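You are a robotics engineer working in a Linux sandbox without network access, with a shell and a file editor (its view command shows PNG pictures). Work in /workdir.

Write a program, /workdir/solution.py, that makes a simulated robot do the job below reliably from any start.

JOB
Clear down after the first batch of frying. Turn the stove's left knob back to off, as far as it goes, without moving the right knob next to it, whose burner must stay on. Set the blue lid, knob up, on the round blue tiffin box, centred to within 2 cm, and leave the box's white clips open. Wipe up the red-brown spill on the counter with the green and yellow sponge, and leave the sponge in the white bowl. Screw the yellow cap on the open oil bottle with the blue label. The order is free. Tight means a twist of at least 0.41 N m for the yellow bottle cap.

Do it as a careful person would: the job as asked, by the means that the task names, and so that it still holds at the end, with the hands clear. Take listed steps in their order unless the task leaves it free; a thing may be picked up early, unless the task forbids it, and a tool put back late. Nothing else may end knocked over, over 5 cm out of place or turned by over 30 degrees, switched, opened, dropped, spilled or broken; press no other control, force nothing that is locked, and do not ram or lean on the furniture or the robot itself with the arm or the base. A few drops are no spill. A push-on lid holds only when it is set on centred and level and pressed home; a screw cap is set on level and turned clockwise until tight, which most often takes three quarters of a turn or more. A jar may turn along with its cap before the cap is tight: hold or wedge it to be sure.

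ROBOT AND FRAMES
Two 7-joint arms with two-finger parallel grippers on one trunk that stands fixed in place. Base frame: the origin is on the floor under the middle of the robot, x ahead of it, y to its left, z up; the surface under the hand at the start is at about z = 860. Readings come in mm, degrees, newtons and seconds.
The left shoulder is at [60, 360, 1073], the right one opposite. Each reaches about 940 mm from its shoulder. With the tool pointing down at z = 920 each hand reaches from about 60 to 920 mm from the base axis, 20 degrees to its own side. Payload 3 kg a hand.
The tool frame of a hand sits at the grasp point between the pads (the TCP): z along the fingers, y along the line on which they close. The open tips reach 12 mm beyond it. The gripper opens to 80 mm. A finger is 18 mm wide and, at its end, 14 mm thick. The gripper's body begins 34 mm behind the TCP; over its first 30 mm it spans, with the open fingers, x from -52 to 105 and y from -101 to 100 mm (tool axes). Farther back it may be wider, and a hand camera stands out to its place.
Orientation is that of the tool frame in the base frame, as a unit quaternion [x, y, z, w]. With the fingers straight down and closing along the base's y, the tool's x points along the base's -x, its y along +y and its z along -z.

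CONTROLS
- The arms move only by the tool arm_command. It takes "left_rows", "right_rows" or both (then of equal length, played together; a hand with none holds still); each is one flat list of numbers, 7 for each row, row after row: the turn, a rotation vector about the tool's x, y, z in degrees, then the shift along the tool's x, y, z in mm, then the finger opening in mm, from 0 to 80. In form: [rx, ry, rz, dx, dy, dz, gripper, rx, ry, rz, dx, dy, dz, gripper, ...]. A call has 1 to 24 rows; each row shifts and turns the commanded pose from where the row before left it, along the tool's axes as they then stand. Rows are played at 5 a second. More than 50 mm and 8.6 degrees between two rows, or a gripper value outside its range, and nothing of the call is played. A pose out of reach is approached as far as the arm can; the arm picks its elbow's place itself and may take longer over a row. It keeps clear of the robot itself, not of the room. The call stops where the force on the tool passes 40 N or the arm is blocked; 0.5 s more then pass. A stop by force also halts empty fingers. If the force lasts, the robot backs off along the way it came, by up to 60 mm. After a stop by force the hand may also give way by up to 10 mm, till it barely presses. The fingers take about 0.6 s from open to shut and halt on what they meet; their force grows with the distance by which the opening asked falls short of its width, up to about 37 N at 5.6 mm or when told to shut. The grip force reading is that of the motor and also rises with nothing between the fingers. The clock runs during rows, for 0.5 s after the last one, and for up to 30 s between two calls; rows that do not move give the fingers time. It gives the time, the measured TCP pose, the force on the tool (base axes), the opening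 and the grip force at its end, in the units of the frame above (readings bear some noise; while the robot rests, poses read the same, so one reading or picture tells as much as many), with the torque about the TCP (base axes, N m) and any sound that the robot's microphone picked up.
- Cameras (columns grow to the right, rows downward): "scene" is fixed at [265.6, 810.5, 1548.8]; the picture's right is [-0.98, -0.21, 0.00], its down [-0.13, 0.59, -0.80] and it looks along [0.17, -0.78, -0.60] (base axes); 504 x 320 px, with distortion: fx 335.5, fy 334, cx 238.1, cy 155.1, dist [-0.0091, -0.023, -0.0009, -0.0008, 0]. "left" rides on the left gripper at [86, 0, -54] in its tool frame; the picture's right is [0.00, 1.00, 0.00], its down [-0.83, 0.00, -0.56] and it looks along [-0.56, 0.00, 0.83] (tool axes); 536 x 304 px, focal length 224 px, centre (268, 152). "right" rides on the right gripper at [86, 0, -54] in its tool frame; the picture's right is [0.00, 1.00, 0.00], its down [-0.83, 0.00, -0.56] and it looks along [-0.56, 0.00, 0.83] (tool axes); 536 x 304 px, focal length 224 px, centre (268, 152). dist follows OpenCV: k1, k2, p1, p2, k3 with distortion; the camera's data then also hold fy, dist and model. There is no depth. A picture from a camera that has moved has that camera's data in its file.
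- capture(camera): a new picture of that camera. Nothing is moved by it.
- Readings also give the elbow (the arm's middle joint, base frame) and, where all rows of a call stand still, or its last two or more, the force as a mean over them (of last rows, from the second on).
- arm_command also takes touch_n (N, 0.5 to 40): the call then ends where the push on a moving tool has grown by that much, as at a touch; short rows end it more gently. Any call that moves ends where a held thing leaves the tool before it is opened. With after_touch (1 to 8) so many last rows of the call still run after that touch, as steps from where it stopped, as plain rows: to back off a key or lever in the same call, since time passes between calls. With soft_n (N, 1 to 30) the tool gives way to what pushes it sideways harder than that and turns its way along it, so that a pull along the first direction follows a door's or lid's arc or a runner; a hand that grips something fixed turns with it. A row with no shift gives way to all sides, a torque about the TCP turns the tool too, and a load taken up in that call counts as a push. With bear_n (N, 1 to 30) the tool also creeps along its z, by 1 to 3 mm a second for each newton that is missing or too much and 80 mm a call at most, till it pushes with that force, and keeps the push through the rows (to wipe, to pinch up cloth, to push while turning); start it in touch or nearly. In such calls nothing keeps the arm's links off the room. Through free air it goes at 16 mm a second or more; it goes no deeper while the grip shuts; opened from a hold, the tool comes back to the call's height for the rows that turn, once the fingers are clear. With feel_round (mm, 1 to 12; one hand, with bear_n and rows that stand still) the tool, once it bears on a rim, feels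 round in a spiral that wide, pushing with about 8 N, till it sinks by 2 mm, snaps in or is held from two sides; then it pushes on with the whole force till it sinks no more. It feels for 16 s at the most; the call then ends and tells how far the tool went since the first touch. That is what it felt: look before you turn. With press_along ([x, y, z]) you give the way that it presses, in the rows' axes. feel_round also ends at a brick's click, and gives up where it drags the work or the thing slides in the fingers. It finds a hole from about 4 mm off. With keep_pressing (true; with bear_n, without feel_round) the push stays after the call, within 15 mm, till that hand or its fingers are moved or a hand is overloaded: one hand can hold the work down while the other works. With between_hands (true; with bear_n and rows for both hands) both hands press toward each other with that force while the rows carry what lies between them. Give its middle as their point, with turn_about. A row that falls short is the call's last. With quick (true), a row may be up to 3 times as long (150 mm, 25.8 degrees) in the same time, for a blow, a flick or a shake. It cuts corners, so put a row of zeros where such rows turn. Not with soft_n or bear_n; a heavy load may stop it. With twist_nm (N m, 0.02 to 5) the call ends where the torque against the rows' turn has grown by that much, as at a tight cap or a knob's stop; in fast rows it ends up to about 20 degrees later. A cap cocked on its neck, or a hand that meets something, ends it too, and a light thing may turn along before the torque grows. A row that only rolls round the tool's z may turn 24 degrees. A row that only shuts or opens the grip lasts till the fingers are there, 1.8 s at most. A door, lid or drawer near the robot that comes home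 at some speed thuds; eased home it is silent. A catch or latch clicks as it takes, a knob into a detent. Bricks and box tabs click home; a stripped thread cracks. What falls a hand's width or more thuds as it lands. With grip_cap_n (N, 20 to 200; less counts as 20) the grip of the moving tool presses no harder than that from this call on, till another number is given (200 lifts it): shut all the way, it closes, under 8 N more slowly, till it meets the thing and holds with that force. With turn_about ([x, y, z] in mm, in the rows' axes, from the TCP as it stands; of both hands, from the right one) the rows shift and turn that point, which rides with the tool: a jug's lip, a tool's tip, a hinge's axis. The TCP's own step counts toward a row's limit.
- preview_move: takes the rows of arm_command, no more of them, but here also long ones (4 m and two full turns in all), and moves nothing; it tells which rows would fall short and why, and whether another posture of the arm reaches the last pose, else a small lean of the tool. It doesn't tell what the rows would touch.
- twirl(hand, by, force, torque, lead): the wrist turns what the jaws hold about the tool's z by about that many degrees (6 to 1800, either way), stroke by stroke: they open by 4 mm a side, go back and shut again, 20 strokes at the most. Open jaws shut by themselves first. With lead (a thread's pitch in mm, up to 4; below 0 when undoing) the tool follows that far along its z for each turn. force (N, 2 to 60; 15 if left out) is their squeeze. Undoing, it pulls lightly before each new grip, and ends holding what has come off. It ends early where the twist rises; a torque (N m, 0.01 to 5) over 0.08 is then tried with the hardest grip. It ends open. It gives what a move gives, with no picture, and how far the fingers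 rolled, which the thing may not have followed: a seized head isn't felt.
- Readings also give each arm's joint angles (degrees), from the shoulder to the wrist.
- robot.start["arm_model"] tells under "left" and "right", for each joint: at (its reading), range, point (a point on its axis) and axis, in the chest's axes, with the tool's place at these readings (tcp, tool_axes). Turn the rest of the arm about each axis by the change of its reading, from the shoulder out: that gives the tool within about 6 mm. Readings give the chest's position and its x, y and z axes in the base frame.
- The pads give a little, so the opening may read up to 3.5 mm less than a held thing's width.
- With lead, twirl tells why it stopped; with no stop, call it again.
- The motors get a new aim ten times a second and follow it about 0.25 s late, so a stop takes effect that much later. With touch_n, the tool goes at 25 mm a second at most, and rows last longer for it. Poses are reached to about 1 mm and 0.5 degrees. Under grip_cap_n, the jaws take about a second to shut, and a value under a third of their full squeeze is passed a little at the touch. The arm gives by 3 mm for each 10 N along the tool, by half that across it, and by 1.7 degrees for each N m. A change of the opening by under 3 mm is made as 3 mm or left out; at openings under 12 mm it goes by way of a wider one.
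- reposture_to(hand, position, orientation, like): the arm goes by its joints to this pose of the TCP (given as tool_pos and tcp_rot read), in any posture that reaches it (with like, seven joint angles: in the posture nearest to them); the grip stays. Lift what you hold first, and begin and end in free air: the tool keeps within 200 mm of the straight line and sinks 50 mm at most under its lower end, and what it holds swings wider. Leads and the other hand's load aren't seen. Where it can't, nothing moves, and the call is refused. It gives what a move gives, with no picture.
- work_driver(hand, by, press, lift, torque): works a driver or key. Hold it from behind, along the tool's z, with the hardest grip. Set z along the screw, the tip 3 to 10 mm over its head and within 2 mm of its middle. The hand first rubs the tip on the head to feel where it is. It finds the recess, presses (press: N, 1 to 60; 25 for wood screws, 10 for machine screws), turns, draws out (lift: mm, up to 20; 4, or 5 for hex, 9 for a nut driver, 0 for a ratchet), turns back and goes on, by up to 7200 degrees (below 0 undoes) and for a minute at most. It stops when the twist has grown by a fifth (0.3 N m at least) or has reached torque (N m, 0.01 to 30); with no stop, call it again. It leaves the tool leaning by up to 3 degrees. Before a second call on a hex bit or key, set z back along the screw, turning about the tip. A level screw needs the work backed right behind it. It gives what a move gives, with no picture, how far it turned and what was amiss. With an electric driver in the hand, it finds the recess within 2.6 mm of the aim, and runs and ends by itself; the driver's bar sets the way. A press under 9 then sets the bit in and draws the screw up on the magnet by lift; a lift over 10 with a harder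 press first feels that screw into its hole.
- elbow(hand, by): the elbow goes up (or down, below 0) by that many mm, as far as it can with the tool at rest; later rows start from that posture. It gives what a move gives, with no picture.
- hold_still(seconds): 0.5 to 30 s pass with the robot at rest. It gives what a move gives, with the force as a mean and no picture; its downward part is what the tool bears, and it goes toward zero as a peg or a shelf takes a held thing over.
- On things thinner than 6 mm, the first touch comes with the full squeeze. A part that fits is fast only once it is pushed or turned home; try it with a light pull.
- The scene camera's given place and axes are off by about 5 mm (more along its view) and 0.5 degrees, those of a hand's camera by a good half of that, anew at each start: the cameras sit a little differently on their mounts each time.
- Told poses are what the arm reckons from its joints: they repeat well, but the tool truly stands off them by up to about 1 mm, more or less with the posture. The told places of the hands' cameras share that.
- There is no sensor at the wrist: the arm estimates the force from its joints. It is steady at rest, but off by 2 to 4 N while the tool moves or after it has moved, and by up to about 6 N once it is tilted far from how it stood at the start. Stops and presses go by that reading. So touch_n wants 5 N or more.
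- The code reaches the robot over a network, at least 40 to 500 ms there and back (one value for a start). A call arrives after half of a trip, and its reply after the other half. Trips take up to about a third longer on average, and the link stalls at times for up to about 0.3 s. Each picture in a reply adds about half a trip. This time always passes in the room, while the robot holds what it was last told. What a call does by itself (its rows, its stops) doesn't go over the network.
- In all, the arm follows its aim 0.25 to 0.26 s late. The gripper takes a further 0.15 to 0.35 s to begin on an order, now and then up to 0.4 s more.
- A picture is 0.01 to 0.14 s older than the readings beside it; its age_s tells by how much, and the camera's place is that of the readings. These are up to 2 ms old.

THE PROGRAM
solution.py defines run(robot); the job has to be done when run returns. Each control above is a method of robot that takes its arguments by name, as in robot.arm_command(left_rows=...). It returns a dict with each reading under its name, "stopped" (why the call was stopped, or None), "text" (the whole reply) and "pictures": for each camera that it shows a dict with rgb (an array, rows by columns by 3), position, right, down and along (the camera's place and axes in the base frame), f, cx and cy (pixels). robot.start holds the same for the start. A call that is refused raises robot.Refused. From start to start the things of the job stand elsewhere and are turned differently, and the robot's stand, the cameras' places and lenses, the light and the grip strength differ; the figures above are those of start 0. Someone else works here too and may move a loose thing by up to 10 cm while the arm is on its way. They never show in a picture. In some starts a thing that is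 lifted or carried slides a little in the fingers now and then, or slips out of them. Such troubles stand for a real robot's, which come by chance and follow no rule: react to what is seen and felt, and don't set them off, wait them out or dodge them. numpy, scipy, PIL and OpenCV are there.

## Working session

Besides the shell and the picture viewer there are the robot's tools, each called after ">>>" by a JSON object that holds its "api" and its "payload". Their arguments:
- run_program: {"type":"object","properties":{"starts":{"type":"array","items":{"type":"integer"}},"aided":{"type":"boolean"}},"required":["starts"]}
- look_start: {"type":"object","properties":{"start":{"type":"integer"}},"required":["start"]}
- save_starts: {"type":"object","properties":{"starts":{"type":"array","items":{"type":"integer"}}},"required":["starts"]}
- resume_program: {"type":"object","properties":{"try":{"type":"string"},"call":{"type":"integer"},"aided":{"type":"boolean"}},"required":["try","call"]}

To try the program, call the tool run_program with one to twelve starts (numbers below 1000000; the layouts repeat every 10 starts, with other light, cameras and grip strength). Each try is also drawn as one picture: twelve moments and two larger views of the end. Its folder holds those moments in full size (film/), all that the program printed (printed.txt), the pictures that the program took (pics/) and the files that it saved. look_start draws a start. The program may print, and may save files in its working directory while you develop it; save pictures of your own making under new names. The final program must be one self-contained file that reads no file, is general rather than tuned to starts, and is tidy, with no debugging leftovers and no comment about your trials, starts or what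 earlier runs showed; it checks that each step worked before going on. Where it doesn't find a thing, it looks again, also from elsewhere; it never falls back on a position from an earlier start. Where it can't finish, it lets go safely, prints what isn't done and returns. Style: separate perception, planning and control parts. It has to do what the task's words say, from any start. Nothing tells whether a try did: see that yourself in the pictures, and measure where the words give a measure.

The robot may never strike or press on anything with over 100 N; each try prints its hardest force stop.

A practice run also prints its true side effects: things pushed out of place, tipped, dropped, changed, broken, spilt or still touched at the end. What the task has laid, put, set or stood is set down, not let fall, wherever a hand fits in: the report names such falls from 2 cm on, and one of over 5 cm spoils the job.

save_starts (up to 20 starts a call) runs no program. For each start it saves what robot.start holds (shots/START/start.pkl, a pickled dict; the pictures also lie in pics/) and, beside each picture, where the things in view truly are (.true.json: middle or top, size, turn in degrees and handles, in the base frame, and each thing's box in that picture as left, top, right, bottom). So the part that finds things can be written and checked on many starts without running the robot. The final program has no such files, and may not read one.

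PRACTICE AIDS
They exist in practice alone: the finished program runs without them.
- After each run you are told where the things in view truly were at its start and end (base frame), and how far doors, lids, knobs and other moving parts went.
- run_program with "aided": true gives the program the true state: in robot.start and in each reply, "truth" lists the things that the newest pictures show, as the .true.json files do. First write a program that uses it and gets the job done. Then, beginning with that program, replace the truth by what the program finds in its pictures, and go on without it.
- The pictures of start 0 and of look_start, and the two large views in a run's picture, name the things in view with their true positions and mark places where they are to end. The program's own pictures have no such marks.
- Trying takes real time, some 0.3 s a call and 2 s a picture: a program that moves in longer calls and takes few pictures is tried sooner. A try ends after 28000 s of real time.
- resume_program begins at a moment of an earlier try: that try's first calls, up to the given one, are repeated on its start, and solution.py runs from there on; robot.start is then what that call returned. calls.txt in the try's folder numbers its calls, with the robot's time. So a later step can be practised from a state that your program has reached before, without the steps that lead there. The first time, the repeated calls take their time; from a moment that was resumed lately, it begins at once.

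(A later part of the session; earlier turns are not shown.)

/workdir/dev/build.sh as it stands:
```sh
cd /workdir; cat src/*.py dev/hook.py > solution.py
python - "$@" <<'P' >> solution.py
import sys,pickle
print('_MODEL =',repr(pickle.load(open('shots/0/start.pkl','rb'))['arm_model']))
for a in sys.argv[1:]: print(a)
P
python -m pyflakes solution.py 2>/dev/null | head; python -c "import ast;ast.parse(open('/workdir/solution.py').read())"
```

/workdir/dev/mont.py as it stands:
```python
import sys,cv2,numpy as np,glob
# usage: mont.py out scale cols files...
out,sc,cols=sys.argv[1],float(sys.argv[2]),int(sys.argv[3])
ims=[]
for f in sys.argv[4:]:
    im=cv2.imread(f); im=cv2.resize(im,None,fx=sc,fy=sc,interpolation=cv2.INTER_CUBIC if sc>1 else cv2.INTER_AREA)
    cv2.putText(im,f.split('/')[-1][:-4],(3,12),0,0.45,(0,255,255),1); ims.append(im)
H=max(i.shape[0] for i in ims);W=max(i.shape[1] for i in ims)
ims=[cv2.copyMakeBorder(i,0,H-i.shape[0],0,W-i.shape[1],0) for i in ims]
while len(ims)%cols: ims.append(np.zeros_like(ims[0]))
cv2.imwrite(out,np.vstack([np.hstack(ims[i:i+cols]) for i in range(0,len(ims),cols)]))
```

>>> {"api": "run_program", "payload": {"starts": [800,801,802,803,804,805,806,807,808,809,810,811]}}

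```text
start 800: the program ran to its end; ended at 590 s after 306 calls; force stops 0; side effects: none; picture: runs/065_start800/film.png
truly, at the start (base frame, mm): left stove knob middle [934.0, 5.0, 906.0], turned to 90.0 degrees (shut 0.0, open 170.0); tiffin lid middle [325.0, 308.0, 879.0], turned 164.0 degrees; blue tiffin box middle [626.0, 216.0, 903.0], turned -175.0 degrees; sponge middle [319.0, 7.0, 876.0]; blue oil bottle middle [406.0, -117.0, 961.0], turned -8.0 degrees; right stove knob middle [934.0, -85.0, 906.0], turned to 90.0 degrees (shut 0.0, open 170.0); kadai pan middle [674.0, -240.0, 908.0], turned -90.0 degrees; mustard cup middle [602.0, -401.0, 885.0], turned -90.0 degrees; coriander cup middle [663.0, -411.0, 885.0], turned -90.0 degrees; side tiffin clip middle [528.0, 200.0, 906.0], turned to 100.0 degrees (shut 0.0, open 100.0); cumin cup middle [562.0, -450.0, 885.0], turned -90.0 degrees; spice spoon middle [687.0, -481.0, 907.0], turned -110.0 degrees; back tiffin clip middle [694.0, 143.0, 906.0], turned to 100.0 degrees (shut 0.0, open 100.0); chilli cup middle [624.0, -459.0, 885.0], turned -90.0 degrees; round spice box middle [624.0, -459.0, 890.0], turned -90.0 degrees; cereal bowl middle [385.0, -388.0, 894.0], turned -125.0 degrees
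truly, at the end (base frame, mm): left stove knob middle [934.0, 5.0, 906.0], turned to -0.0 degrees (shut 0.0, open 170.0); tiffin lid middle [628.0, 215.0, 960.0], turned 167.0 degrees; blue tiffin box middle [626.0, 215.0, 903.0], turned -175.0 degrees; sponge middle [384.0, -388.0, 900.0]; mixing bowl top [385.0, -388.0, 868.0], turned -125.0 degrees; blue oil bottle middle [406.0, -121.0, 961.0], turned -15.0 degrees; right stove knob middle [934.0, -85.0, 906.0], turned to 90.0 degrees (shut 0.0, open 170.0); yellow bottle cap middle [406.0, -121.0, 1057.0], turned -59.0 degrees; cereal bowl middle [385.0, -388.0, 894.0], turned -125.0 degrees; side tiffin clip middle [528.0, 199.0, 906.0], turned to 100.0 degrees (shut 0.0, open 100.0)
truly, parts that move: left stove knob turns from 0 (shut) to 170 (open) degrees: 90 at the start, -0 to 90 on the way, -0 at the end; right stove knob turns from 0 (shut) to 170 (open) degrees: 90 at the start, 90 to 90 on the way, 90 at the end; side tiffin clip turns from 0 (shut) to 100 (open) degrees: 100 at the start, 100 to 100 on the way, 100 at the end; back tiffin clip turns from 0 (shut) to 100 (open) degrees: 100 at the start, 100 to 100 on the way, 100 at the end; front tiffin clip turns from 0 (shut) to 100 (open) degrees: 100 at the start, 100 to 100 on the way, 100 at the end; left counter cupboard door turns from 0 (shut) to 108 (open) degrees: 0 at the start, 0 to 0 on the way, 0 at the end; top counter unit drawer slides from 0 (shut) to 475 (open) mm: 0 at the start, 0 to 0 on the way, 0 at the end
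Done: calibrate the hand cameras.
Done: turn the left knob off.
Done: wipe up the spill.
Done: leave the sponge in the bowl.
Done: screw the cap on the oil bottle.
Done: put back what was in the way.
Trying to set the lid on the box: the lid slipped out of the left hand.
Trying to set the lid on the box: the lid does not sit in the middle of the box.
Done: set the lid on the box.
Done: leave the box's clips open.

start 801: the program ran to its end; ended at 526 s after 261 calls; force stops 0; side effects: none; picture: runs/065_start801/film.png
truly, at the start (base frame, mm): left stove knob middle [934.0, 55.0, 906.0], turned to 90.0 degrees (shut 0.0, open 170.0); tiffin lid middle [320.0, 211.0, 879.0], turned 171.0 degrees; blue tiffin box middle [570.0, 243.0, 903.0], turned 57.0 degrees; sponge middle [318.0, 76.0, 876.0]; mixing bowl top [396.0, -414.0, 868.0], turned 163.0 degrees; blue oil bottle middle [314.0, -173.0, 961.0], turned 41.0 degrees; right stove knob middle [934.0, -35.0, 906.0], turned to 90.0 degrees (shut 0.0, open 170.0); back tiffin clip middle [471.0, 235.0, 906.0], turned to 100.0 degrees (shut 0.0, open 100.0); front tiffin clip middle [615.0, 154.0, 906.0], turned to 100.0 degrees (shut 0.0, open 100.0); side tiffin clip middle [619.0, 330.0, 906.0], turned to 100.0 degrees (shut 0.0, open 100.0); kadai pan middle [674.0, -190.0, 908.0], turned -90.0 degrees; mustard cup middle [602.0, -351.0, 885.0], turned -90.0 degrees
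truly, at the end (base frame, mm): left stove knob middle [934.0, 55.0, 906.0], turned to -0.0 degrees (shut 0.0, open 170.0); tiffin lid middle [571.0, 243.0, 960.0], turned 171.0 degrees; blue tiffin box middle [570.0, 243.0, 903.0], turned 57.0 degrees; sponge middle [396.0, -413.0, 900.0]; mixing bowl top [396.0, -414.0, 868.0], turned 163.0 degrees; blue oil bottle middle [315.0, -174.0, 961.0], turned 45.0 degrees; right stove knob middle [934.0, -35.0, 906.0], turned to 90.0 degrees (shut 0.0, open 170.0); yellow bottle cap middle [315.0, -174.0, 1057.0], turned -75.0 degrees; back tiffin clip middle [471.0, 235.0, 906.0], turned to 100.0 degrees (shut 0.0, open 100.0); cereal bowl middle [396.0, -414.0, 894.0], turned 163.0 degrees
truly, parts that move: left stove knob turns from 0 (shut) to 170 (open) degrees: 90 at the start, -0 to 90 on the way, -0 at the end; right stove knob turns from 0 (shut) to 170 (open) degrees: 90 at the start, 90 to 90 on the way, 90 at the end; back tiffin clip turns from 0 (shut) to 100 (open) degrees: 100 at the start, 100 to 100 on the way, 100 at the end; front tiffin clip turns from 0 (shut) to 100 (open) degrees: 100 at the start, 100 to 100 on the way, 100 at the end; side tiffin clip turns from 0 (shut) to 100 (open) degrees: 100 at the start, 100 to 100 on the way, 100 at the end; left counter cupboard door turns from 0 (shut) to 108 (open) degrees: 0 at the start, 0 to 0 on the way, 0 at the end; top counter unit drawer slides from 0 (shut) to 475 (open) mm: 0 at the start, 0 to 0 on the way, 0 at the end
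Done: calibrate the hand cameras.
Done: turn the left knob off.
Done: wipe up the spill.
Done: leave the sponge in the bowl.
Trying to screw the cap on the oil bottle: the cap slipped out of the right hand.
Done: screw the cap on the oil bottle.
Done: put back what was in the way.
Done: set the lid on the box.
Done: leave the box's clips open.

start 802: the program ran to its end; ended at 559 s after 235 calls; force stops 0; side effects: none; picture: runs/065_start802/film.png
truly, at the start (base frame, mm): left stove knob middle [934.0, 105.0, 906.0], turned to 90.0 degrees (shut 0.0, open 170.0); tiffin lid middle [455.0, 273.0, 879.0], turned -45.0 degrees; blue tiffin box middle [762.0, 283.0, 903.0], turned 23.0 degrees; sponge middle [387.0, 59.0, 876.0]; blue oil bottle middle [436.0, -71.0, 961.0], turned 99.0 degrees; right stove knob middle [934.0, 15.0, 906.0], turned to 90.0 degrees (shut 0.0, open 170.0); kadai pan middle [674.0, -140.0, 908.0], turned -90.0 degrees; mustard cup middle [602.0, -301.0, 885.0], turned -90.0 degrees; coriander cup middle [663.0, -311.0, 885.0], turned -90.0 degrees; cumin cup middle [562.0, -350.0, 885.0], turned -90.0 degrees; spice spoon middle [687.0, -381.0, 907.0], turned -110.0 degrees; chilli cup middle [624.0, -359.0, 885.0], turned -90.0 degrees; round spice box middle [624.0, -359.0, 890.0], turned -90.0 degrees; turmeric cup middle [685.0, -369.0, 885.0], turned -90.0 degrees; garam masala cup middle [585.0, -408.0, 885.0], turned -90.0 degrees; salt jar lid middle [879.0, -156.0, 967.0], turned -90.0 degrees
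truly, at the end (base frame, mm): left stove knob middle [934.0, 105.0, 906.0], turned to -0.0 degrees (shut 0.0, open 170.0); tiffin lid middle [765.0, 281.0, 960.0], turned -45.0 degrees; blue tiffin box middle [762.0, 283.0, 903.0], turned 23.0 degrees; sponge middle [344.0, -338.0, 900.0]; mixing bowl top [345.0, -338.0, 868.0], turned 9.0 degrees; blue oil bottle middle [437.0, -72.0, 961.0], turned 102.0 degrees; right stove knob middle [934.0, 15.0, 906.0], turned to 90.0 degrees (shut 0.0, open 170.0); yellow bottle cap middle [437.0, -72.0, 1057.0], turned -97.0 degrees; cereal bowl middle [345.0, -338.0, 894.0], turned 9.0 degrees
truly, parts that move: left stove knob turns from 0 (shut) to 170 (open) degrees: 90 at the start, -0 to 90 on the way, -0 at the end; right stove knob turns from 0 (shut) to 170 (open) degrees: 90 at the start, 90 to 90 on the way, 90 at the end; back tiffin clip turns from 0 (shut) to 100 (open) degrees: 100 at the start, 100 to 100 on the way, 100 at the end; front tiffin clip turns from 0 (shut) to 100 (open) degrees: 100 at the start, 100 to 100 on the way, 100 at the end; side tiffin clip turns from 0 (shut) to 100 (open) degrees: 100 at the start, 100 to 100 on the way, 100 at the end; left counter cupboard door turns from 0 (shut) to 108 (open) degrees: 0 at the start, 0 to 0 on the way, 0 at the end
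Done: calibrate the hand cameras.
Done: turn the left knob off.
Done: wipe up the spill.
Done: leave the sponge in the bowl.
Done: screw the cap on the oil bottle.
Done: put back what was in the way.
Trying to set the lid on the box: the lid slipped out of the left hand.
Done: set the lid on the box.
Done: leave the box's clips open.

start 803: the program ran to its end; ended at 697 s after 288 calls; force stops 0; side effects: none; picture: runs/065_start803/film.png
truly, at the start (base frame, mm): left stove knob middle [934.0, 105.0, 906.0], turned to 90.0 degrees (shut 0.0, open 170.0); tiffin lid middle [386.0, 390.0, 879.0], turned 142.0 degrees; blue tiffin box middle [730.0, 315.0, 903.0], turned 83.0 degrees; sponge middle [362.0, 72.0, 876.0]; blue oil bottle middle [412.0, -147.0, 961.0], turned -31.0 degrees; right stove knob middle [934.0, 15.0, 906.0], turned to 90.0 degrees (shut 0.0, open 170.0); back tiffin clip middle [645.0, 264.0, 906.0], turned to 100.0 degrees (shut 0.0, open 100.0); kadai pan middle [674.0, -140.0, 908.0], turned -90.0 degrees; mustard cup middle [602.0, -301.0, 885.0], turned -90.0 degrees; cumin cup middle [562.0, -350.0, 885.0], turned -90.0 degrees; coriander cup middle [663.0, -311.0, 885.0], turned -90.0 degrees; cereal bowl middle [410.0, -331.0, 894.0], turned 4.0 degrees; chilli cup middle [624.0, -359.0, 885.0], turned -90.0 degrees; side tiffin clip middle [735.0, 414.0, 906.0], turned to 100.0 degrees (shut 0.0, open 100.0); blue work mat middle [734.0, -83.0, 861.0], turned -90.0 degrees; salt jar lid middle [879.0, -156.0, 967.0], turned -90.0 degrees
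truly, at the end (base frame, mm): left stove knob middle [934.0, 105.0, 906.0], turned to -0.0 degrees (shut 0.0, open 170.0); tiffin lid middle [732.0, 315.0, 960.0], turned -173.0 degrees; blue tiffin box middle [730.0, 315.0, 903.0], turned 83.0 degrees; sponge middle [411.0, -331.0, 900.0]; mixing bowl top [410.0, -331.0, 868.0], turned 4.0 degrees; blue oil bottle middle [412.0, -146.0, 961.0], turned -38.0 degrees; right stove knob middle [934.0, 15.0, 906.0], turned to 90.0 degrees (shut 0.0, open 170.0); yellow bottle cap middle [412.0, -146.0, 1057.0], turned -111.0 degrees; cereal bowl middle [410.0, -331.0, 894.0], turned 4.0 degrees
truly, parts that move: left stove knob turns from 0 (shut) to 170 (open) degrees: 90 at the start, -0 to 90 on the way, -0 at the end; right stove knob turns from 0 (shut) to 170 (open) degrees: 90 at the start, 90 to 90 on the way, 90 at the end; back tiffin clip turns from 0 (shut) to 100 (open) degrees: 100 at the start, 100 to 100 on the way, 100 at the end; side tiffin clip turns from 0 (shut) to 100 (open) degrees: 100 at the start, 100 to 100 on the way, 100 at the end; front tiffin clip turns from 0 (shut) to 100 (open) degrees: 100 at the start, 100 to 100 on the way, 100 at the end; left counter cupboard door turns from 0 (shut) to 108 (open) degrees: 0 at the start, 0 to 0 on the way, 0 at the end
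Done: calibrate the hand cameras.
Done: turn the left knob off.
Done: wipe up the spill.
Done: leave the sponge in the bowl.
Done: screw the cap on the oil bottle.
Done: put back what was in the way.
Trying to set the lid on the box: the lid does not meet the box where it should.
Done: set the lid on the box.
Done: leave the box's clips open.

start 804: the program ran to its end; ended at 449 s after 199 calls; force stops 0; side effects: none; picture: runs/065_start804/film.png
truly, at the start (base frame, mm): left stove knob middle [934.0, 5.0, 906.0], turned to 90.0 degrees (shut 0.0, open 170.0); tiffin lid middle [349.0, 285.0, 879.0], turned -93.0 degrees; blue tiffin box middle [568.0, 132.0, 903.0], turned -4.0 degrees; sponge middle [275.0, 72.0, 876.0]; mixing bowl top [397.0, -372.0, 868.0], turned 93.0 degrees; blue oil bottle middle [454.0, -218.0, 961.0], turned -115.0 degrees; right stove knob middle [934.0, -85.0, 906.0], turned to 90.0 degrees (shut 0.0, open 170.0); back tiffin clip middle [512.0, 214.0, 906.0], turned to 100.0 degrees (shut 0.0, open 100.0); front tiffin clip middle [513.0, 49.0, 906.0], turned to 100.0 degrees (shut 0.0, open 100.0); cereal bowl middle [397.0, -372.0, 894.0], turned 93.0 degrees; side tiffin clip middle [668.0, 133.0, 906.0], turned to 100.0 degrees (shut 0.0, open 100.0); kadai pan middle [674.0, -240.0, 908.0], turned -90.0 degrees; mustard cup middle [602.0, -401.0, 885.0], turned -90.0 degrees; yellow bottle cap middle [320.0, -130.0, 868.0], turned -90.0 degrees; cumin cup middle [562.0, -450.0, 885.0], turned -90.0 degrees
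truly, at the end (base frame, mm): left stove knob middle [934.0, 5.0, 906.0], turned to -0.0 degrees (shut 0.0, open 170.0); tiffin lid middle [569.0, 132.0, 960.0], turned -93.0 degrees; blue tiffin box middle [568.0, 132.0, 903.0], turned -4.0 degrees; sponge middle [397.0, -371.0, 900.0]; mixing bowl top [397.0, -372.0, 868.0], turned 93.0 degrees; blue oil bottle middle [454.0, -218.0, 961.0], turned -124.0 degrees; right stove knob middle [934.0, -85.0, 906.0], turned to 90.0 degrees (shut 0.0, open 170.0); yellow bottle cap middle [454.0, -218.0, 1057.0], turned -76.0 degrees; cereal bowl middle [397.0, -372.0, 894.0], turned 93.0 degrees; back tiffin clip middle [512.0, 214.0, 906.0], turned to 100.0 degrees (shut 0.0, open 100.0)
truly, parts that move: left stove knob turns from 0 (shut) to 170 (open) degrees: 90 at the start, -0 to 90 on the way, -0 at the end; right stove knob turns from 0 (shut) to 170 (open) degrees: 90 at the start, 90 to 90 on the way, 90 at the end; back tiffin clip turns from 0 (shut) to 100 (open) degrees: 100 at the start, 100 to 100 on the way, 100 at the end; front tiffin clip turns from 0 (shut) to 100 (open) degrees: 100 at the start, 100 to 100 on the way, 100 at the end; side tiffin clip turns from 0 (shut) to 100 (open) degrees: 100 at the start, 100 to 100 on the way, 100 at the end; left counter cupboard door turns from 0 (shut) to 108 (open) degrees: 0 at the start, 0 to 0 on the way, 0 at the end; top counter unit drawer slides from 0 (shut) to 475 (open) mm: 0 at the start, 0 to 0 on the way, 0 at the end
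Done: calibrate the hand cameras.
Done: turn the left knob off.
Done: wipe up the spill.
Done: leave the sponge in the bowl.
Done: screw the cap on the oil bottle.
Done: put back what was in the way.
Done: set the lid on the box.
Done: leave the box's clips open.

start 805: the program ran to its end; ended at 480 s after 219 calls; force stops 0; side effects: none; picture: runs/065_start805/film.png
truly, at the start (base frame, mm): left stove knob middle [934.0, 55.0, 906.0], turned to 90.0 degrees (shut 0.0, open 170.0); tiffin lid middle [309.0, 357.0, 879.0], turned 19.0 degrees; blue tiffin box middle [668.0, 266.0, 903.0], turned -76.0 degrees; sponge middle [365.0, 98.0, 876.0]; blue oil bottle middle [314.0, -169.0, 961.0], turned -83.0 degrees; right stove knob middle [934.0, -35.0, 906.0], turned to 90.0 degrees (shut 0.0, open 170.0); mustard cup middle [602.0, -351.0, 885.0], turned -90.0 degrees; cumin cup middle [563.0, -399.0, 885.0], turned -90.0 degrees; spice spoon middle [687.0, -431.0, 907.0], turned -110.0 degrees; front tiffin clip middle [572.0, 294.0, 906.0], turned to 100.0 degrees (shut 0.0, open 100.0); coriander cup middle [663.0, -361.0, 885.0], turned -90.0 degrees; kadai pan middle [674.0, -190.0, 908.0], turned -90.0 degrees; chilli cup middle [624.0, -409.0, 885.0], turned -90.0 degrees; round spice box middle [624.0, -409.0, 890.0], turned -90.0 degrees; back tiffin clip middle [730.0, 344.0, 906.0], turned to 100.0 degrees (shut 0.0, open 100.0); garam masala cup middle [585.0, -458.0, 885.0], turned -90.0 degrees
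truly, at the end (base frame, mm): left stove knob middle [934.0, 55.0, 906.0], turned to -0.0 degrees (shut 0.0, open 170.0); tiffin lid middle [668.0, 265.0, 960.0], turned 19.0 degrees; blue tiffin box middle [668.0, 266.0, 903.0], turned -76.0 degrees; sponge middle [316.0, -398.0, 900.0]; mixing bowl top [317.0, -397.0, 868.0], turned -38.0 degrees; blue oil bottle middle [314.0, -168.0, 961.0], turned -80.0 degrees; right stove knob middle [934.0, -35.0, 906.0], turned to 90.0 degrees (shut 0.0, open 170.0); yellow bottle cap middle [314.0, -168.0, 1057.0], turned -81.0 degrees; cereal bowl middle [317.0, -397.0, 894.0], turned -38.0 degrees; front tiffin clip middle [572.0, 294.0, 906.0], turned to 100.0 degrees (shut 0.0, open 100.0)
truly, parts that move: left stove knob turns from 0 (shut) to 170 (open) degrees: 90 at the start, -0 to 90 on the way, -0 at the end; right stove knob turns from 0 (shut) to 170 (open) degrees: 90 at the start, 90 to 90 on the way, 90 at the end; front tiffin clip turns from 0 (shut) to 100 (open) degrees: 100 at the start, 100 to 100 on the way, 100 at the end; back tiffin clip turns from 0 (shut) to 100 (open) degrees: 100 at the start, 100 to 100 on the way, 100 at the end; side tiffin clip turns from 0 (shut) to 100 (open) degrees: 100 at the start, 100 to 100 on the way, 100 at the end; left counter cupboard door turns from 0 (shut) to 108 (open) degrees: 0 at the start, 0 to 0 on the way, 0 at the end; top counter unit drawer slides from 0 (shut) to 475 (open) mm: 0 at the start, 0 to 0 on the way, 0 at the end
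Done: calibrate the hand cameras.
Done: turn the left knob off.
Done: wipe up the spill.
Done: leave the sponge in the bowl.
Done: screw the cap on the oil bottle.
Done: put back what was in the way.
Done: set the lid on the box.
Done: leave the box's clips open.

start 806: the program ran to its end; ended at 435 s after 216 calls; force stops 0; side effects: none; picture: runs/065_start806/film.png
truly, at the start (base frame, mm): left stove knob middle [934.0, 105.0, 906.0], turned to 90.0 degrees (shut 0.0, open 170.0); tiffin lid middle [314.0, 291.0, 879.0], turned -148.0 degrees; blue tiffin box middle [515.0, 253.0, 903.0], turned 20.0 degrees; sponge middle [320.0, 96.0, 876.0]; blue oil bottle middle [475.0, -112.0, 961.0], turned -87.0 degrees; right stove knob middle [934.0, 15.0, 906.0], turned to 90.0 degrees (shut 0.0, open 170.0); kadai pan middle [674.0, -140.0, 908.0], turned -90.0 degrees; mustard cup middle [602.0, -301.0, 885.0], turned -90.0 degrees; coriander cup middle [663.0, -311.0, 885.0], turned -90.0 degrees; spice spoon middle [687.0, -381.0, 907.0], turned -110.0 degrees; cumin cup middle [562.0, -350.0, 885.0], turned -90.0 degrees; chilli cup middle [624.0, -359.0, 885.0], turned -90.0 degrees; round spice box middle [624.0, -359.0, 890.0], turned -90.0 degrees; turmeric cup middle [685.0, -369.0, 885.0], turned -90.0 degrees; salt jar lid middle [879.0, -156.0, 967.0], turned -90.0 degrees; back tiffin clip middle [430.0, 305.0, 906.0], turned to 100.0 degrees (shut 0.0, open 100.0)
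truly, at the end (base frame, mm): left stove knob middle [934.0, 105.0, 906.0], turned to -0.0 degrees (shut 0.0, open 170.0); tiffin lid middle [516.0, 253.0, 960.0], turned -148.0 degrees; blue tiffin box middle [515.0, 253.0, 903.0], turned 20.0 degrees; sponge middle [353.0, -354.0, 900.0]; mixing bowl top [353.0, -352.0, 868.0], turned -15.0 degrees; blue oil bottle middle [475.0, -112.0, 961.0], turned -86.0 degrees; right stove knob middle [934.0, 15.0, 906.0], turned to 90.0 degrees (shut 0.0, open 170.0); yellow bottle cap middle [475.0, -112.0, 1057.0], turned -83.0 degrees; back tiffin clip middle [430.0, 305.0, 906.0], turned to 100.0 degrees (shut 0.0, open 100.0); cereal bowl middle [353.0, -352.0, 894.0], turned -15.0 degrees; front tiffin clip middle [498.0, 155.0, 906.0], turned to 100.0 degrees (shut 0.0, open 100.0)
truly, parts that move: left stove knob turns from 0 (shut) to 170 (open) degrees: 90 at the start, -0 to 90 on the way, -0 at the end; right stove knob turns from 0 (shut) to 170 (open) degrees: 90 at the start, 90 to 90 on the way, 90 at the end; back tiffin clip turns from 0 (shut) to 100 (open) degrees: 100 at the start, 100 to 100 on the way, 100 at the end; front tiffin clip turns from 0 (shut) to 100 (open) degrees: 100 at the start, 100 to 100 on the way, 100 at the end; side tiffin clip turns from 0 (shut) to 100 (open) degrees: 100 at the start, 100 to 100 on the way, 100 at the end; left counter cupboard door turns from 0 (shut) to 108 (open) degrees: 0 at the start, 0 to 0 on the way, 0 at the end; top counter unit drawer slides from 0 (shut) to 475 (open) mm: 0 at the start, 0 to 0 on the way, 0 at the end
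Done: calibrate the hand cameras.
Done: turn the left knob off.
Done: wipe up the spill.
Done: leave the sponge in the bowl.
Done: screw the cap on the oil bottle.
Done: put back what was in the way.
Done: set the lid on the box.
Done: leave the box's clips open.

start 807: the program ran to its end; ended at 445 s after 214 calls; force stops 0; side effects: none; picture: runs/065_start807/film.png
truly, at the start (base frame, mm): left stove knob middle [934.0, 105.0, 906.0], turned to 90.0 degrees (shut 0.0, open 170.0); tiffin lid middle [385.0, 274.0, 879.0], turned 87.0 degrees; blue tiffin box middle [599.0, 272.0, 903.0], turned 19.0 degrees; sponge middle [311.0, 110.0, 876.0]; blue oil bottle middle [358.0, -104.0, 961.0], turned -94.0 degrees; right stove knob middle [934.0, 15.0, 906.0], turned to 90.0 degrees (shut 0.0, open 170.0); back tiffin clip middle [515.0, 326.0, 906.0], turned to 100.0 degrees (shut 0.0, open 100.0); mustard cup middle [602.0, -301.0, 885.0], turned -90.0 degrees; front tiffin clip middle [580.0, 174.0, 906.0], turned to 100.0 degrees (shut 0.0, open 100.0); kadai pan middle [674.0, -140.0, 908.0], turned -90.0 degrees; cumin cup middle [563.0, -349.0, 885.0], turned -90.0 degrees; coriander cup middle [663.0, -311.0, 885.0], turned -90.0 degrees; spice spoon middle [687.0, -381.0, 907.0], turned -110.0 degrees; chilli cup middle [624.0, -359.0, 885.0], turned -90.0 degrees; side tiffin clip middle [691.0, 311.0, 906.0], turned to 100.0 degrees (shut 0.0, open 100.0); round spice box middle [624.0, -359.0, 890.0], turned -90.0 degrees
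truly, at the end (base frame, mm): left stove knob middle [934.0, 105.0, 906.0], turned to -0.0 degrees (shut 0.0, open 170.0); tiffin lid middle [602.0, 272.0, 960.0], turned 87.0 degrees; blue tiffin box middle [599.0, 272.0, 903.0], turned 19.0 degrees; sponge middle [316.0, -316.0, 900.0]; mixing bowl top [318.0, -315.0, 868.0], turned -141.0 degrees; blue oil bottle middle [357.0, -104.0, 961.0], turned -97.0 degrees; right stove knob middle [934.0, 15.0, 906.0], turned to 90.0 degrees (shut 0.0, open 170.0); yellow bottle cap middle [357.0, -104.0, 1057.0], turned -96.0 degrees; cereal bowl middle [318.0, -315.0, 894.0], turned -141.0 degrees; back tiffin clip middle [515.0, 326.0, 906.0], turned to 100.0 degrees (shut 0.0, open 100.0)
truly, parts that move: left stove knob turns from 0 (shut) to 170 (open) degrees: 90 at the start, -0 to 90 on the way, -0 at the end; right stove knob turns from 0 (shut) to 170 (open) degrees: 90 at the start, 90 to 90 on the way, 90 at the end; back tiffin clip turns from 0 (shut) to 100 (open) degrees: 100 at the start, 100 to 100 on the way, 100 at the end; front tiffin clip turns from 0 (shut) to 100 (open) degrees: 100 at the start, 100 to 100 on the way, 100 at the end; side tiffin clip turns from 0 (shut) to 100 (open) degrees: 100 at the start, 100 to 100 on the way, 100 at the end; left counter cupboard door turns from 0 (shut) to 108 (open) degrees: 0 at the start, 0 to 0 on the way, 0 at the end
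Done: calibrate the hand cameras.
Done: turn the left knob off.
Done: wipe up the spill.
Done: leave the sponge in the bowl.
Done: screw the cap on the oil bottle.
Done: put back what was in the way.
Done: set the lid on the box.
Done: leave the box's clips open.

start 808: the program ran to its end; ended at 518 s after 234 calls; force stops 0; side effects: none; picture: runs/065_start808/film.png
truly, at the start (base frame, mm): left stove knob middle [934.0, 105.0, 906.0], turned to 90.0 degrees (shut 0.0, open 170.0); tiffin lid middle [401.0, 318.0, 879.0], turned 81.0 degrees; blue tiffin box middle [658.0, 301.0, 903.0], turned -18.0 degrees; sponge middle [306.0, 165.0, 876.0]; blue oil bottle middle [400.0, -71.0, 961.0], turned -170.0 degrees; right stove knob middle [934.0, 15.0, 906.0], turned to 90.0 degrees (shut 0.0, open 170.0); kadai pan middle [674.0, -140.0, 908.0], turned -90.0 degrees; mustard cup middle [602.0, -301.0, 885.0], turned -90.0 degrees; coriander cup middle [663.0, -311.0, 885.0], turned -90.0 degrees; salt jar lid middle [879.0, -156.0, 967.0], turned -90.0 degrees; spice spoon middle [687.0, -381.0, 907.0], turned -110.0 degrees; cumin cup middle [562.0, -350.0, 885.0], turned -90.0 degrees; chilli cup middle [624.0, -359.0, 885.0], turned -90.0 degrees; round spice box middle [624.0, -359.0, 890.0], turned -90.0 degrees; front tiffin clip middle [584.0, 234.0, 906.0], turned to 100.0 degrees (shut 0.0, open 100.0); blue work mat middle [734.0, -83.0, 861.0], turned -90.0 degrees
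truly, at the end (base frame, mm): left stove knob middle [934.0, 105.0, 906.0], turned to -0.0 degrees (shut 0.0, open 170.0); tiffin lid middle [660.0, 300.0, 960.0], turned 81.0 degrees; blue tiffin box middle [658.0, 301.0, 903.0], turned -18.0 degrees; sponge middle [416.0, -320.0, 900.0]; mixing bowl top [416.0, -320.0, 868.0], turned 95.0 degrees; blue oil bottle middle [400.0, -72.0, 961.0], turned -166.0 degrees; right stove knob middle [934.0, 15.0, 906.0], turned to 90.0 degrees (shut 0.0, open 170.0); yellow bottle cap middle [400.0, -72.0, 1057.0], turned -80.0 degrees; cereal bowl middle [416.0, -320.0, 894.0], turned 95.0 degrees; front tiffin clip middle [584.0, 234.0, 906.0], turned to 100.0 degrees (shut 0.0, open 100.0)
truly, parts that move: left stove knob turns from 0 (shut) to 170 (open) degrees: 90 at the start, -0 to 90 on the way, -0 at the end; right stove knob turns from 0 (shut) to 170 (open) degrees: 90 at the start, 90 to 90 on the way, 90 at the end; front tiffin clip turns from 0 (shut) to 100 (open) degrees: 100 at the start, 100 to 100 on the way, 100 at the end; back tiffin clip turns from 0 (shut) to 100 (open) degrees: 100 at the start, 100 to 100 on the way, 100 at the end; side tiffin clip turns from 0 (shut) to 100 (open) degrees: 100 at the start, 100 to 100 on the way, 100 at the end; left counter cupboard door turns from 0 (shut) to 108 (open) degrees: 0 at the start, 0 to 0 on the way, 0 at the end
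Done: calibrate the hand cameras.
Done: turn the left knob off.
Done: wipe up the spill.
Done: leave the sponge in the bowl.
Done: screw the cap on the oil bottle.
Done: put back what was in the way.
Done: set the lid on the box.
Done: leave the box's clips open.

start 809: the program ran to its end; ended at 564 s after 249 calls; force stops 0; side effects: none; picture: runs/065_start809/film.png
truly, at the start (base frame, mm): left stove knob middle [934.0, 105.0, 906.0], turned to 90.0 degrees (shut 0.0, open 170.0); tiffin lid middle [441.0, 279.0, 879.0], turned -94.0 degrees; blue tiffin box middle [428.0, 489.0, 903.0], turned 39.0 degrees; sponge middle [364.0, 93.0, 876.0]; blue oil bottle middle [451.0, -49.0, 961.0], turned 92.0 degrees; right stove knob middle [934.0, 15.0, 906.0], turned to 90.0 degrees (shut 0.0, open 170.0); front tiffin clip middle [444.0, 391.0, 906.0], turned to 100.0 degrees (shut 0.0, open 100.0); cereal bowl middle [330.0, -183.0, 894.0], turned -83.0 degrees; kadai pan middle [674.0, -140.0, 908.0], turned -90.0 degrees; yellow bottle cap middle [320.0, -30.0, 868.0], turned -90.0 degrees; side tiffin clip middle [501.0, 557.0, 906.0], turned to 100.0 degrees (shut 0.0, open 100.0); back tiffin clip middle [331.0, 511.0, 906.0], turned to 100.0 degrees (shut 0.0, open 100.0); mustard cup middle [602.0, -301.0, 885.0], turned -90.0 degrees
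truly, at the end (base frame, mm): left stove knob middle [934.0, 105.0, 906.0], turned to -0.0 degrees (shut 0.0, open 170.0); tiffin lid middle [429.0, 490.0, 960.0], turned -84.0 degrees; blue tiffin box middle [428.0, 489.0, 903.0], turned 39.0 degrees; sponge middle [329.0, -183.0, 900.0]; mixing bowl top [330.0, -183.0, 868.0], turned -83.0 degrees; blue oil bottle middle [450.0, -51.0, 961.0], turned 93.0 degrees; right stove knob middle [934.0, 15.0, 906.0], turned to 90.0 degrees (shut 0.0, open 170.0); yellow bottle cap middle [450.0, -51.0, 1057.0], turned -48.0 degrees; front tiffin clip middle [444.0, 391.0, 906.0], turned to 100.0 degrees (shut 0.0, open 100.0); cereal bowl middle [330.0, -183.0, 894.0], turned -83.0 degrees; back tiffin clip middle [331.0, 511.0, 906.0], turned to 100.0 degrees (shut 0.0, open 100.0)
truly, parts that move: left stove knob turns from 0 (shut) to 170 (open) degrees: 90 at the start, -0 to 90 on the way, -0 at the end; right stove knob turns from 0 (shut) to 170 (open) degrees: 90 at the start, 90 to 90 on the way, 90 at the end; front tiffin clip turns from 0 (shut) to 100 (open) degrees: 100 at the start, 100 to 100 on the way, 100 at the end; side tiffin clip turns from 0 (shut) to 100 (open) degrees: 100 at the start, 100 to 100 on the way, 100 at the end; back tiffin clip turns from 0 (shut) to 100 (open) degrees: 100 at the start, 100 to 100 on the way, 100 at the end; left counter cupboard door turns from 0 (shut) to 108 (open) degrees: 0 at the start, 0 to 0 on the way, 0 at the end; top counter unit drawer slides from 0 (shut) to 475 (open) mm: 0 at the start, 0 to 0 on the way, 0 at the end; second counter unit drawer slides from 0 (shut) to 475 (open) mm: 0 at the start, 0 to 0 on the way, 0 at the end
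Done: calibrate the hand cameras.
Done: turn the left knob off.
Done: wipe up the spill.
Done: leave the sponge in the bowl.
Done: screw the cap on the oil bottle.
Done: put back what was in the way.
Done: set the lid on the box.
Done: leave the box's clips open.

start 810: the program ran to its end; ended at 521 s after 251 calls; force stops 0; side effects: none; picture: runs/065_start810/film.png
truly, at the start (base frame, mm): left stove knob middle [934.0, 5.0, 906.0], turned to 90.0 degrees (shut 0.0, open 170.0); tiffin lid middle [325.0, 308.0, 879.0], turned 164.0 degrees; blue tiffin box middle [626.0, 216.0, 903.0], turned -175.0 degrees; sponge middle [319.0, 7.0, 876.0]; mixing bowl top [385.0, -388.0, 868.0], turned -125.0 degrees; blue oil bottle middle [406.0, -117.0, 961.0], turned -8.0 degrees; right stove knob middle [934.0, -85.0, 906.0], turned to 90.0 degrees (shut 0.0, open 170.0); side tiffin clip middle [528.0, 200.0, 906.0], turned to 100.0 degrees (shut 0.0, open 100.0); back tiffin clip middle [694.0, 144.0, 906.0], turned to 100.0 degrees (shut 0.0, open 100.0); kadai pan middle [674.0, -240.0, 908.0], turned -90.0 degrees; front tiffin clip middle [667.0, 307.0, 906.0], turned to 100.0 degrees (shut 0.0, open 100.0); mustard cup middle [602.0, -401.0, 885.0], turned -90.0 degrees; salt jar lid middle [879.0, -256.0, 967.0], turned -90.0 degrees; coriander cup middle [663.0, -411.0, 885.0], turned -90.0 degrees; blue work mat middle [734.0, -183.0, 861.0], turned -90.0 degrees; cumin cup middle [563.0, -449.0, 885.0], turned -90.0 degrees
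truly, at the end (base frame, mm): left stove knob middle [934.0, 5.0, 906.0], turned to -0.0 degrees (shut 0.0, open 170.0); tiffin lid middle [629.0, 216.0, 960.0], turned 161.0 degrees; blue tiffin box middle [626.0, 216.0, 903.0], turned -175.0 degrees; sponge middle [385.0, -387.0, 900.0]; mixing bowl top [385.0, -388.0, 868.0], turned -125.0 degrees; blue oil bottle middle [407.0, -118.0, 961.0], turned -15.0 degrees; right stove knob middle [934.0, -85.0, 906.0], turned to 90.0 degrees (shut 0.0, open 170.0); yellow bottle cap middle [407.0, -118.0, 1057.0], turned -49.0 degrees; cereal bowl middle [385.0, -388.0, 894.0], turned -125.0 degrees; side tiffin clip middle [528.0, 200.0, 906.0], turned to 100.0 degrees (shut 0.0, open 100.0)
truly, parts that move: left stove knob turns from 0 (shut) to 170 (open) degrees: 90 at the start, -0 to 90 on the way, -0 at the end; right stove knob turns from 0 (shut) to 170 (open) degrees: 90 at the start, 90 to 90 on the way, 90 at the end; side tiffin clip turns from 0 (shut) to 100 (open) degrees: 100 at the start, 100 to 100 on the way, 100 at the end; back tiffin clip turns from 0 (shut) to 100 (open) degrees: 100 at the start, 100 to 100 on the way, 100 at the end; front tiffin clip turns from 0 (shut) to 100 (open) degrees: 100 at the start, 100 to 100 on the way, 100 at the end; left counter cupboard door turns from 0 (shut) to 108 (open) degrees: 0 at the start, 0 to 0 on the way, 0 at the end; top counter unit drawer slides from 0 (shut) to 475 (open) mm: 0 at the start, 0 to 0 on the way, 0 at the end
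Done: calibrate the hand cameras.
Done: turn the left knob off.
Done: wipe up the spill.
Done: leave the sponge in the bowl.
Done: screw the cap on the oil bottle.
Done: put back what was in the way.
Done: set the lid on the box.
Done: leave the box's clips open.

start 811: the program ran to its end; ended at 1090 s after 559 calls; force stops 0; side effects: none; picture: runs/065_start811/film.png
truly, at the start (base frame, mm): left stove knob middle [934.0, 55.0, 906.0], turned to 90.0 degrees (shut 0.0, open 170.0); tiffin lid middle [320.0, 211.0, 879.0], turned 171.0 degrees; blue tiffin box middle [570.0, 243.0, 903.0], turned 57.0 degrees; sponge middle [318.0, 76.0, 876.0]; mixing bowl top [396.0, -414.0, 868.0], turned 163.0 degrees; blue oil bottle middle [314.0, -173.0, 961.0], turned 41.0 degrees; right stove knob middle [934.0, -35.0, 906.0], turned to 90.0 degrees (shut 0.0, open 170.0); mustard cup middle [602.0, -351.0, 885.0], turned -90.0 degrees; cumin cup middle [563.0, -399.0, 885.0], turned -90.0 degrees; cereal bowl middle [396.0, -414.0, 894.0], turned 163.0 degrees; front tiffin clip middle [615.0, 154.0, 906.0], turned to 100.0 degrees (shut 0.0, open 100.0); back tiffin clip middle [471.0, 235.0, 906.0], turned to 100.0 degrees (shut 0.0, open 100.0); kadai pan middle [674.0, -190.0, 908.0], turned -90.0 degrees; chilli cup middle [624.0, -409.0, 885.0], turned -90.0 degrees; coriander cup middle [663.0, -361.0, 885.0], turned -90.0 degrees; round spice box middle [624.0, -409.0, 890.0], turned -90.0 degrees
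truly, at the end (base frame, mm): left stove knob middle [934.0, 55.0, 906.0], turned to -0.0 degrees (shut 0.0, open 170.0); tiffin lid middle [523.0, 86.0, 880.0], turned -18.0 degrees; blue tiffin box middle [571.0, 244.0, 903.0], turned 56.0 degrees; sponge middle [396.0, -413.0, 900.0]; mixing bowl top [396.0, -414.0, 868.0], turned 163.0 degrees; blue oil bottle middle [314.0, -173.0, 961.0], turned 43.0 degrees; right stove knob middle [934.0, -35.0, 906.0], turned to 90.0 degrees (shut 0.0, open 170.0); yellow bottle cap middle [314.0, -173.0, 1057.0], turned -106.0 degrees; back tiffin clip middle [471.0, 236.0, 906.0], turned to 100.0 degrees (shut 0.0, open 100.0); cereal bowl middle [396.0, -414.0, 894.0], turned 163.0 degrees
truly, parts that move: left stove knob turns from 0 (shut) to 170 (open) degrees: 90 at the start, -0 to 90 on the way, -0 at the end; right stove knob turns from 0 (shut) to 170 (open) degrees: 90 at the start, 90 to 90 on the way, 90 at the end; front tiffin clip turns from 0 (shut) to 100 (open) degrees: 100 at the start, 100 to 100 on the way, 100 at the end; back tiffin clip turns from 0 (shut) to 100 (open) degrees: 100 at the start, 100 to 100 on the way, 100 at the end; side tiffin clip turns from 0 (shut) to 100 (open) degrees: 100 at the start, 100 to 100 on the way, 100 at the end; left counter cupboard door turns from 0 (shut) to 108 (open) degrees: 0 at the start, 0 to 0 on the way, 0 at the end
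Done: calibrate the hand cameras.
Done: turn the left knob off.
Done: wipe up the spill.
Done: leave the sponge in the bowl.
Done: screw the cap on the oil bottle.
Done: put back what was in the way.
Trying to set the lid on the box: the lid does not meet the box where it should.
Trying to set the lid on the box: the lid does not meet the box where it should.
Trying to set the lid on the box: the lid does not meet the box where it should.
Trying to set the lid on the box: the lid does not meet the box where it should.
Trying to set the lid on the box: the lid does not meet the box where it should.
Trying to set the lid on the box: the lid does not meet the box where it should.
Trying to set the lid on the box: the lid does not meet the box where it should.
NOT DONE: set the lid on the box.
Done: leave the box's clips open.
```

```bash
cd /workdir && ls runs/065_start811/pics | grep png | tr '\n' ' '; echo; sed -n '165,260p' runs/065_start811/calls.txt | tr '\n' ';' | cut -c1-3000
```

```text
000_left.png 000_right.png 000_scene.png 003_left.png 004_right.png 005_left.png 007_right.png 010_left.png 014_right.png 018_left.png 022_right.png 026_left.png 030_left.png 032_left.png 035_left.png 037_left.png 039_left.png 042_left.png 044_left.png 047_left.png 051_right.png 054_right.png 056_right.png 058_right.png 061_right.png 063_right.png 066_right.png 069_left.png 070_right.png 073_left.png 075_left.png 080_left.png 093_left.png 098_left.png 099_right.png 100_left.png 102_right.png 105_right.png 107_right.png 109_right.png 115_left.png 145_right.png 147_right.png 151_right.png 152_left.png 158_right.png 161_left.png 162_right.png 165_left.png 167_left.png 170_left.png 185_right.png 189_right.png 192_right.png 201_left.png 203_left.png 205_left.png 210_right.png 216_right.png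 232_left.png 233_right.png 235_left.png 238_left.png 240_left.png 244_left.png 245_right.png 247_left.png 249_left.png 253_left.png 254_right.png 257_left.png 260_left.png 262_left.png 265_left.png 273_right.png 274_left.png 287_left.png 288_right.png 291_left.png 293_left.png 295_left.png 297_left.png 299_left.png 301_left.png 303_left.png 305_left.png 309_left.png 311_left.png 313_left.png 316_left.png 322_right.png 323_left.png 336_left.png 337_right.png 339_left.png 341_left.png 343_left.png 345_left.png 347_left.png 349_left.png 351_left.png 353_left.png 357_left.png 359_left.png 361_left.png 363_left.png 369_right.png 370_left.png 382_left.png 383_right.png 385_left.png 387_left.png 389_left.png 391_left.png 393_left.png 395_left.png 397_left.png 399_left.png 403_left.png 405_left.png 407_left.png 411_left.png 412_right.png 414_left.png 416_left.png 421_left.png 422_right.png 424_left.png 426_left.png 428_left.png 434_right.png 435_left.png 447_left.png 448_right.png 450_left.png 452_left.png 454_left.png 456_left.png 458_left.png 460_left.png 462_left.png 464_left.png 468_left.png 470_left.png 472_left.png 474_left.png 480_right.png 481_left.png 494_left.png 495_right.png 497_left.png 500_left.png 502_left.png 504_left.png 506_left.png 508_left.png 510_left.png 512_left.png 515_left.png 517_left.png 519_left.png 521_left.png 528_right.png 529_left.png 541_left.png 542_right.png 544_left.png 546_left.png 548_left.png 550_left.png 552_left.png 554_left.png 556_left.png 558_left.png 562_left.png 564_left.png 567_left.png 569_left.png 576_right.png 577_left.png 589_left.png 590_right.png 592_left.png 594_left.png 596_left.png 598_left.png 601_left.png 603_left.png 605_left.png 607_left.png 
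165 354.9 s arm_command;166 355.8 s arm_command;167 359.4 s reposture_to;168 359.5 s capture;169 362.4 s arm_command;170 362.5 s capture;171 364.0 s arm_command;172 364.1 s capture;173 365.6 s arm_command;174 367.9 s arm_command;175 370.1 s arm_command;176 373.0 s arm_command;177 373.1 s capture;178 374.5 s arm_command;179 378.2 s arm_command;180 395.5 s arm_command;181 397.2 s arm_command;182 397.3 s capture;183 398.5 s arm_command;184 402.9 s arm_command;185 409.0 s arm_command;186 410.3 s arm_command;187 411.2 s arm_command;188 450.2 s twirl;189 451.3 s arm_command;190 452.8 s arm_command;191 453.9 s arm_command;192 455.1 s arm_command;193 457.0 s reposture_to;194 459.1 s arm_command;195 460.5 s arm_command;196 464.2 s reposture_to;197 464.4 s capture;198 464.7 s capture;199 468.3 s reposture_to;200 468.5 s capture;201 474.5 s reposture_to;202 474.6 s capture;203 477.2 s arm_command;204 477.3 s capture;205 478.6 s arm_command;206 480.1 s arm_command;207 481.8 s reposture_to;208 481.9 s capture;209 482.2 s capture;210 488.6 s reposture_to;211 488.8 s capture;212 491.3 s arm_command;213 491.5 s capture;214 492.9 s arm_command;215 494.4 s arm_command;216 496.1 s reposture_to;217 496.2 s capture;218 496.4 s capture;219 501.9 s reposture_to;220 502.1 s capture;221 504.2 s reposture_to;222 514.9 s reposture_to;223 515.1 s capture;224 517.5 s arm_command;225 517.7 s capture;226 519.1 s arm_command;227 519.9 s arm_command;228 520.1 s capture;229 521.2 s arm_command;230 522.1 s arm_command;231 524.6 s arm_command;232 526.4 s arm_command;233 528.0 s arm_command;234 532.3 s arm_command;235 532.5 s capture;236 533.0 s capture;237 535.2 s arm_command;238 536.1 s arm_command;239 537.5 s arm_command;240 538.7 s arm_command;241 544.9 s arm_command;242 548.2 s arm_command;243 549.3 s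 arm_command;244 551.1 s arm_command;245 552.4 s arm_command;246 554.0 s arm_command;247 555.7 s arm_command;248 558.0 s reposture_to;249 558.1 s capture;250 558.4 s capture;251 563.5 s reposture_to;252 563.6 s capture;253 565.3 s reposture_to;254 565.5 s capture;255 567.8 s reposture_to;256 567.9 s capture;257 570.1 s reposture_to;258 570.2 s capture;259 572.5 s reposture_to;260 572.6 s capture;
```

View /workdir/runs/065_start811/film.png

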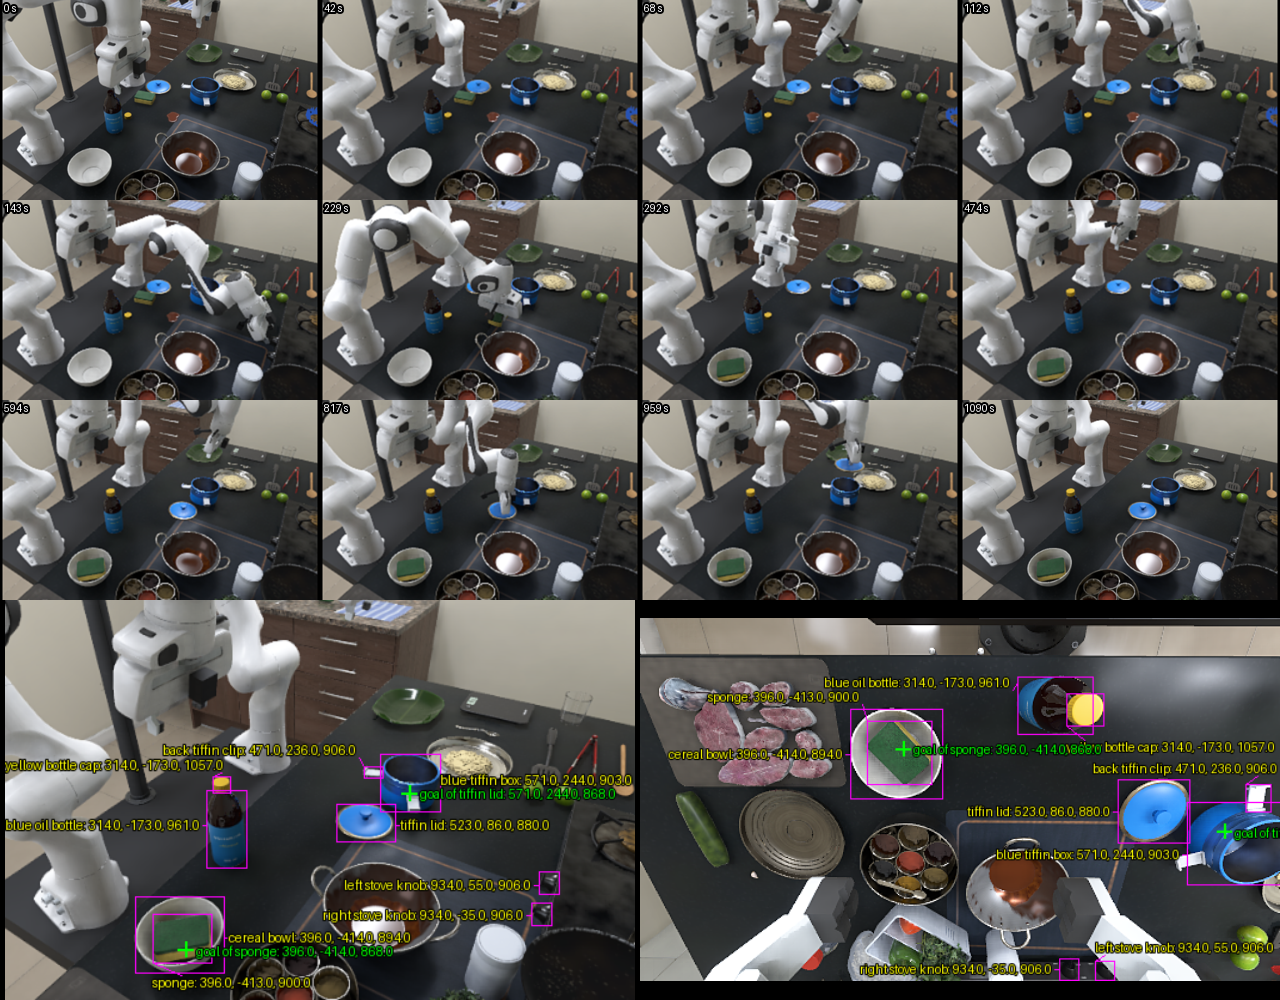

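```bash
cd /workdir && python dev/mont.py dev/a.png 1 3 runs/065_start811/pics/{257_left,265_left,273_right,274_left,309_left,323_left}.png; bash dev/build.sh '_ONLY=[6]' 'ATTEMPTS=1'
```

```text
(no output)
```

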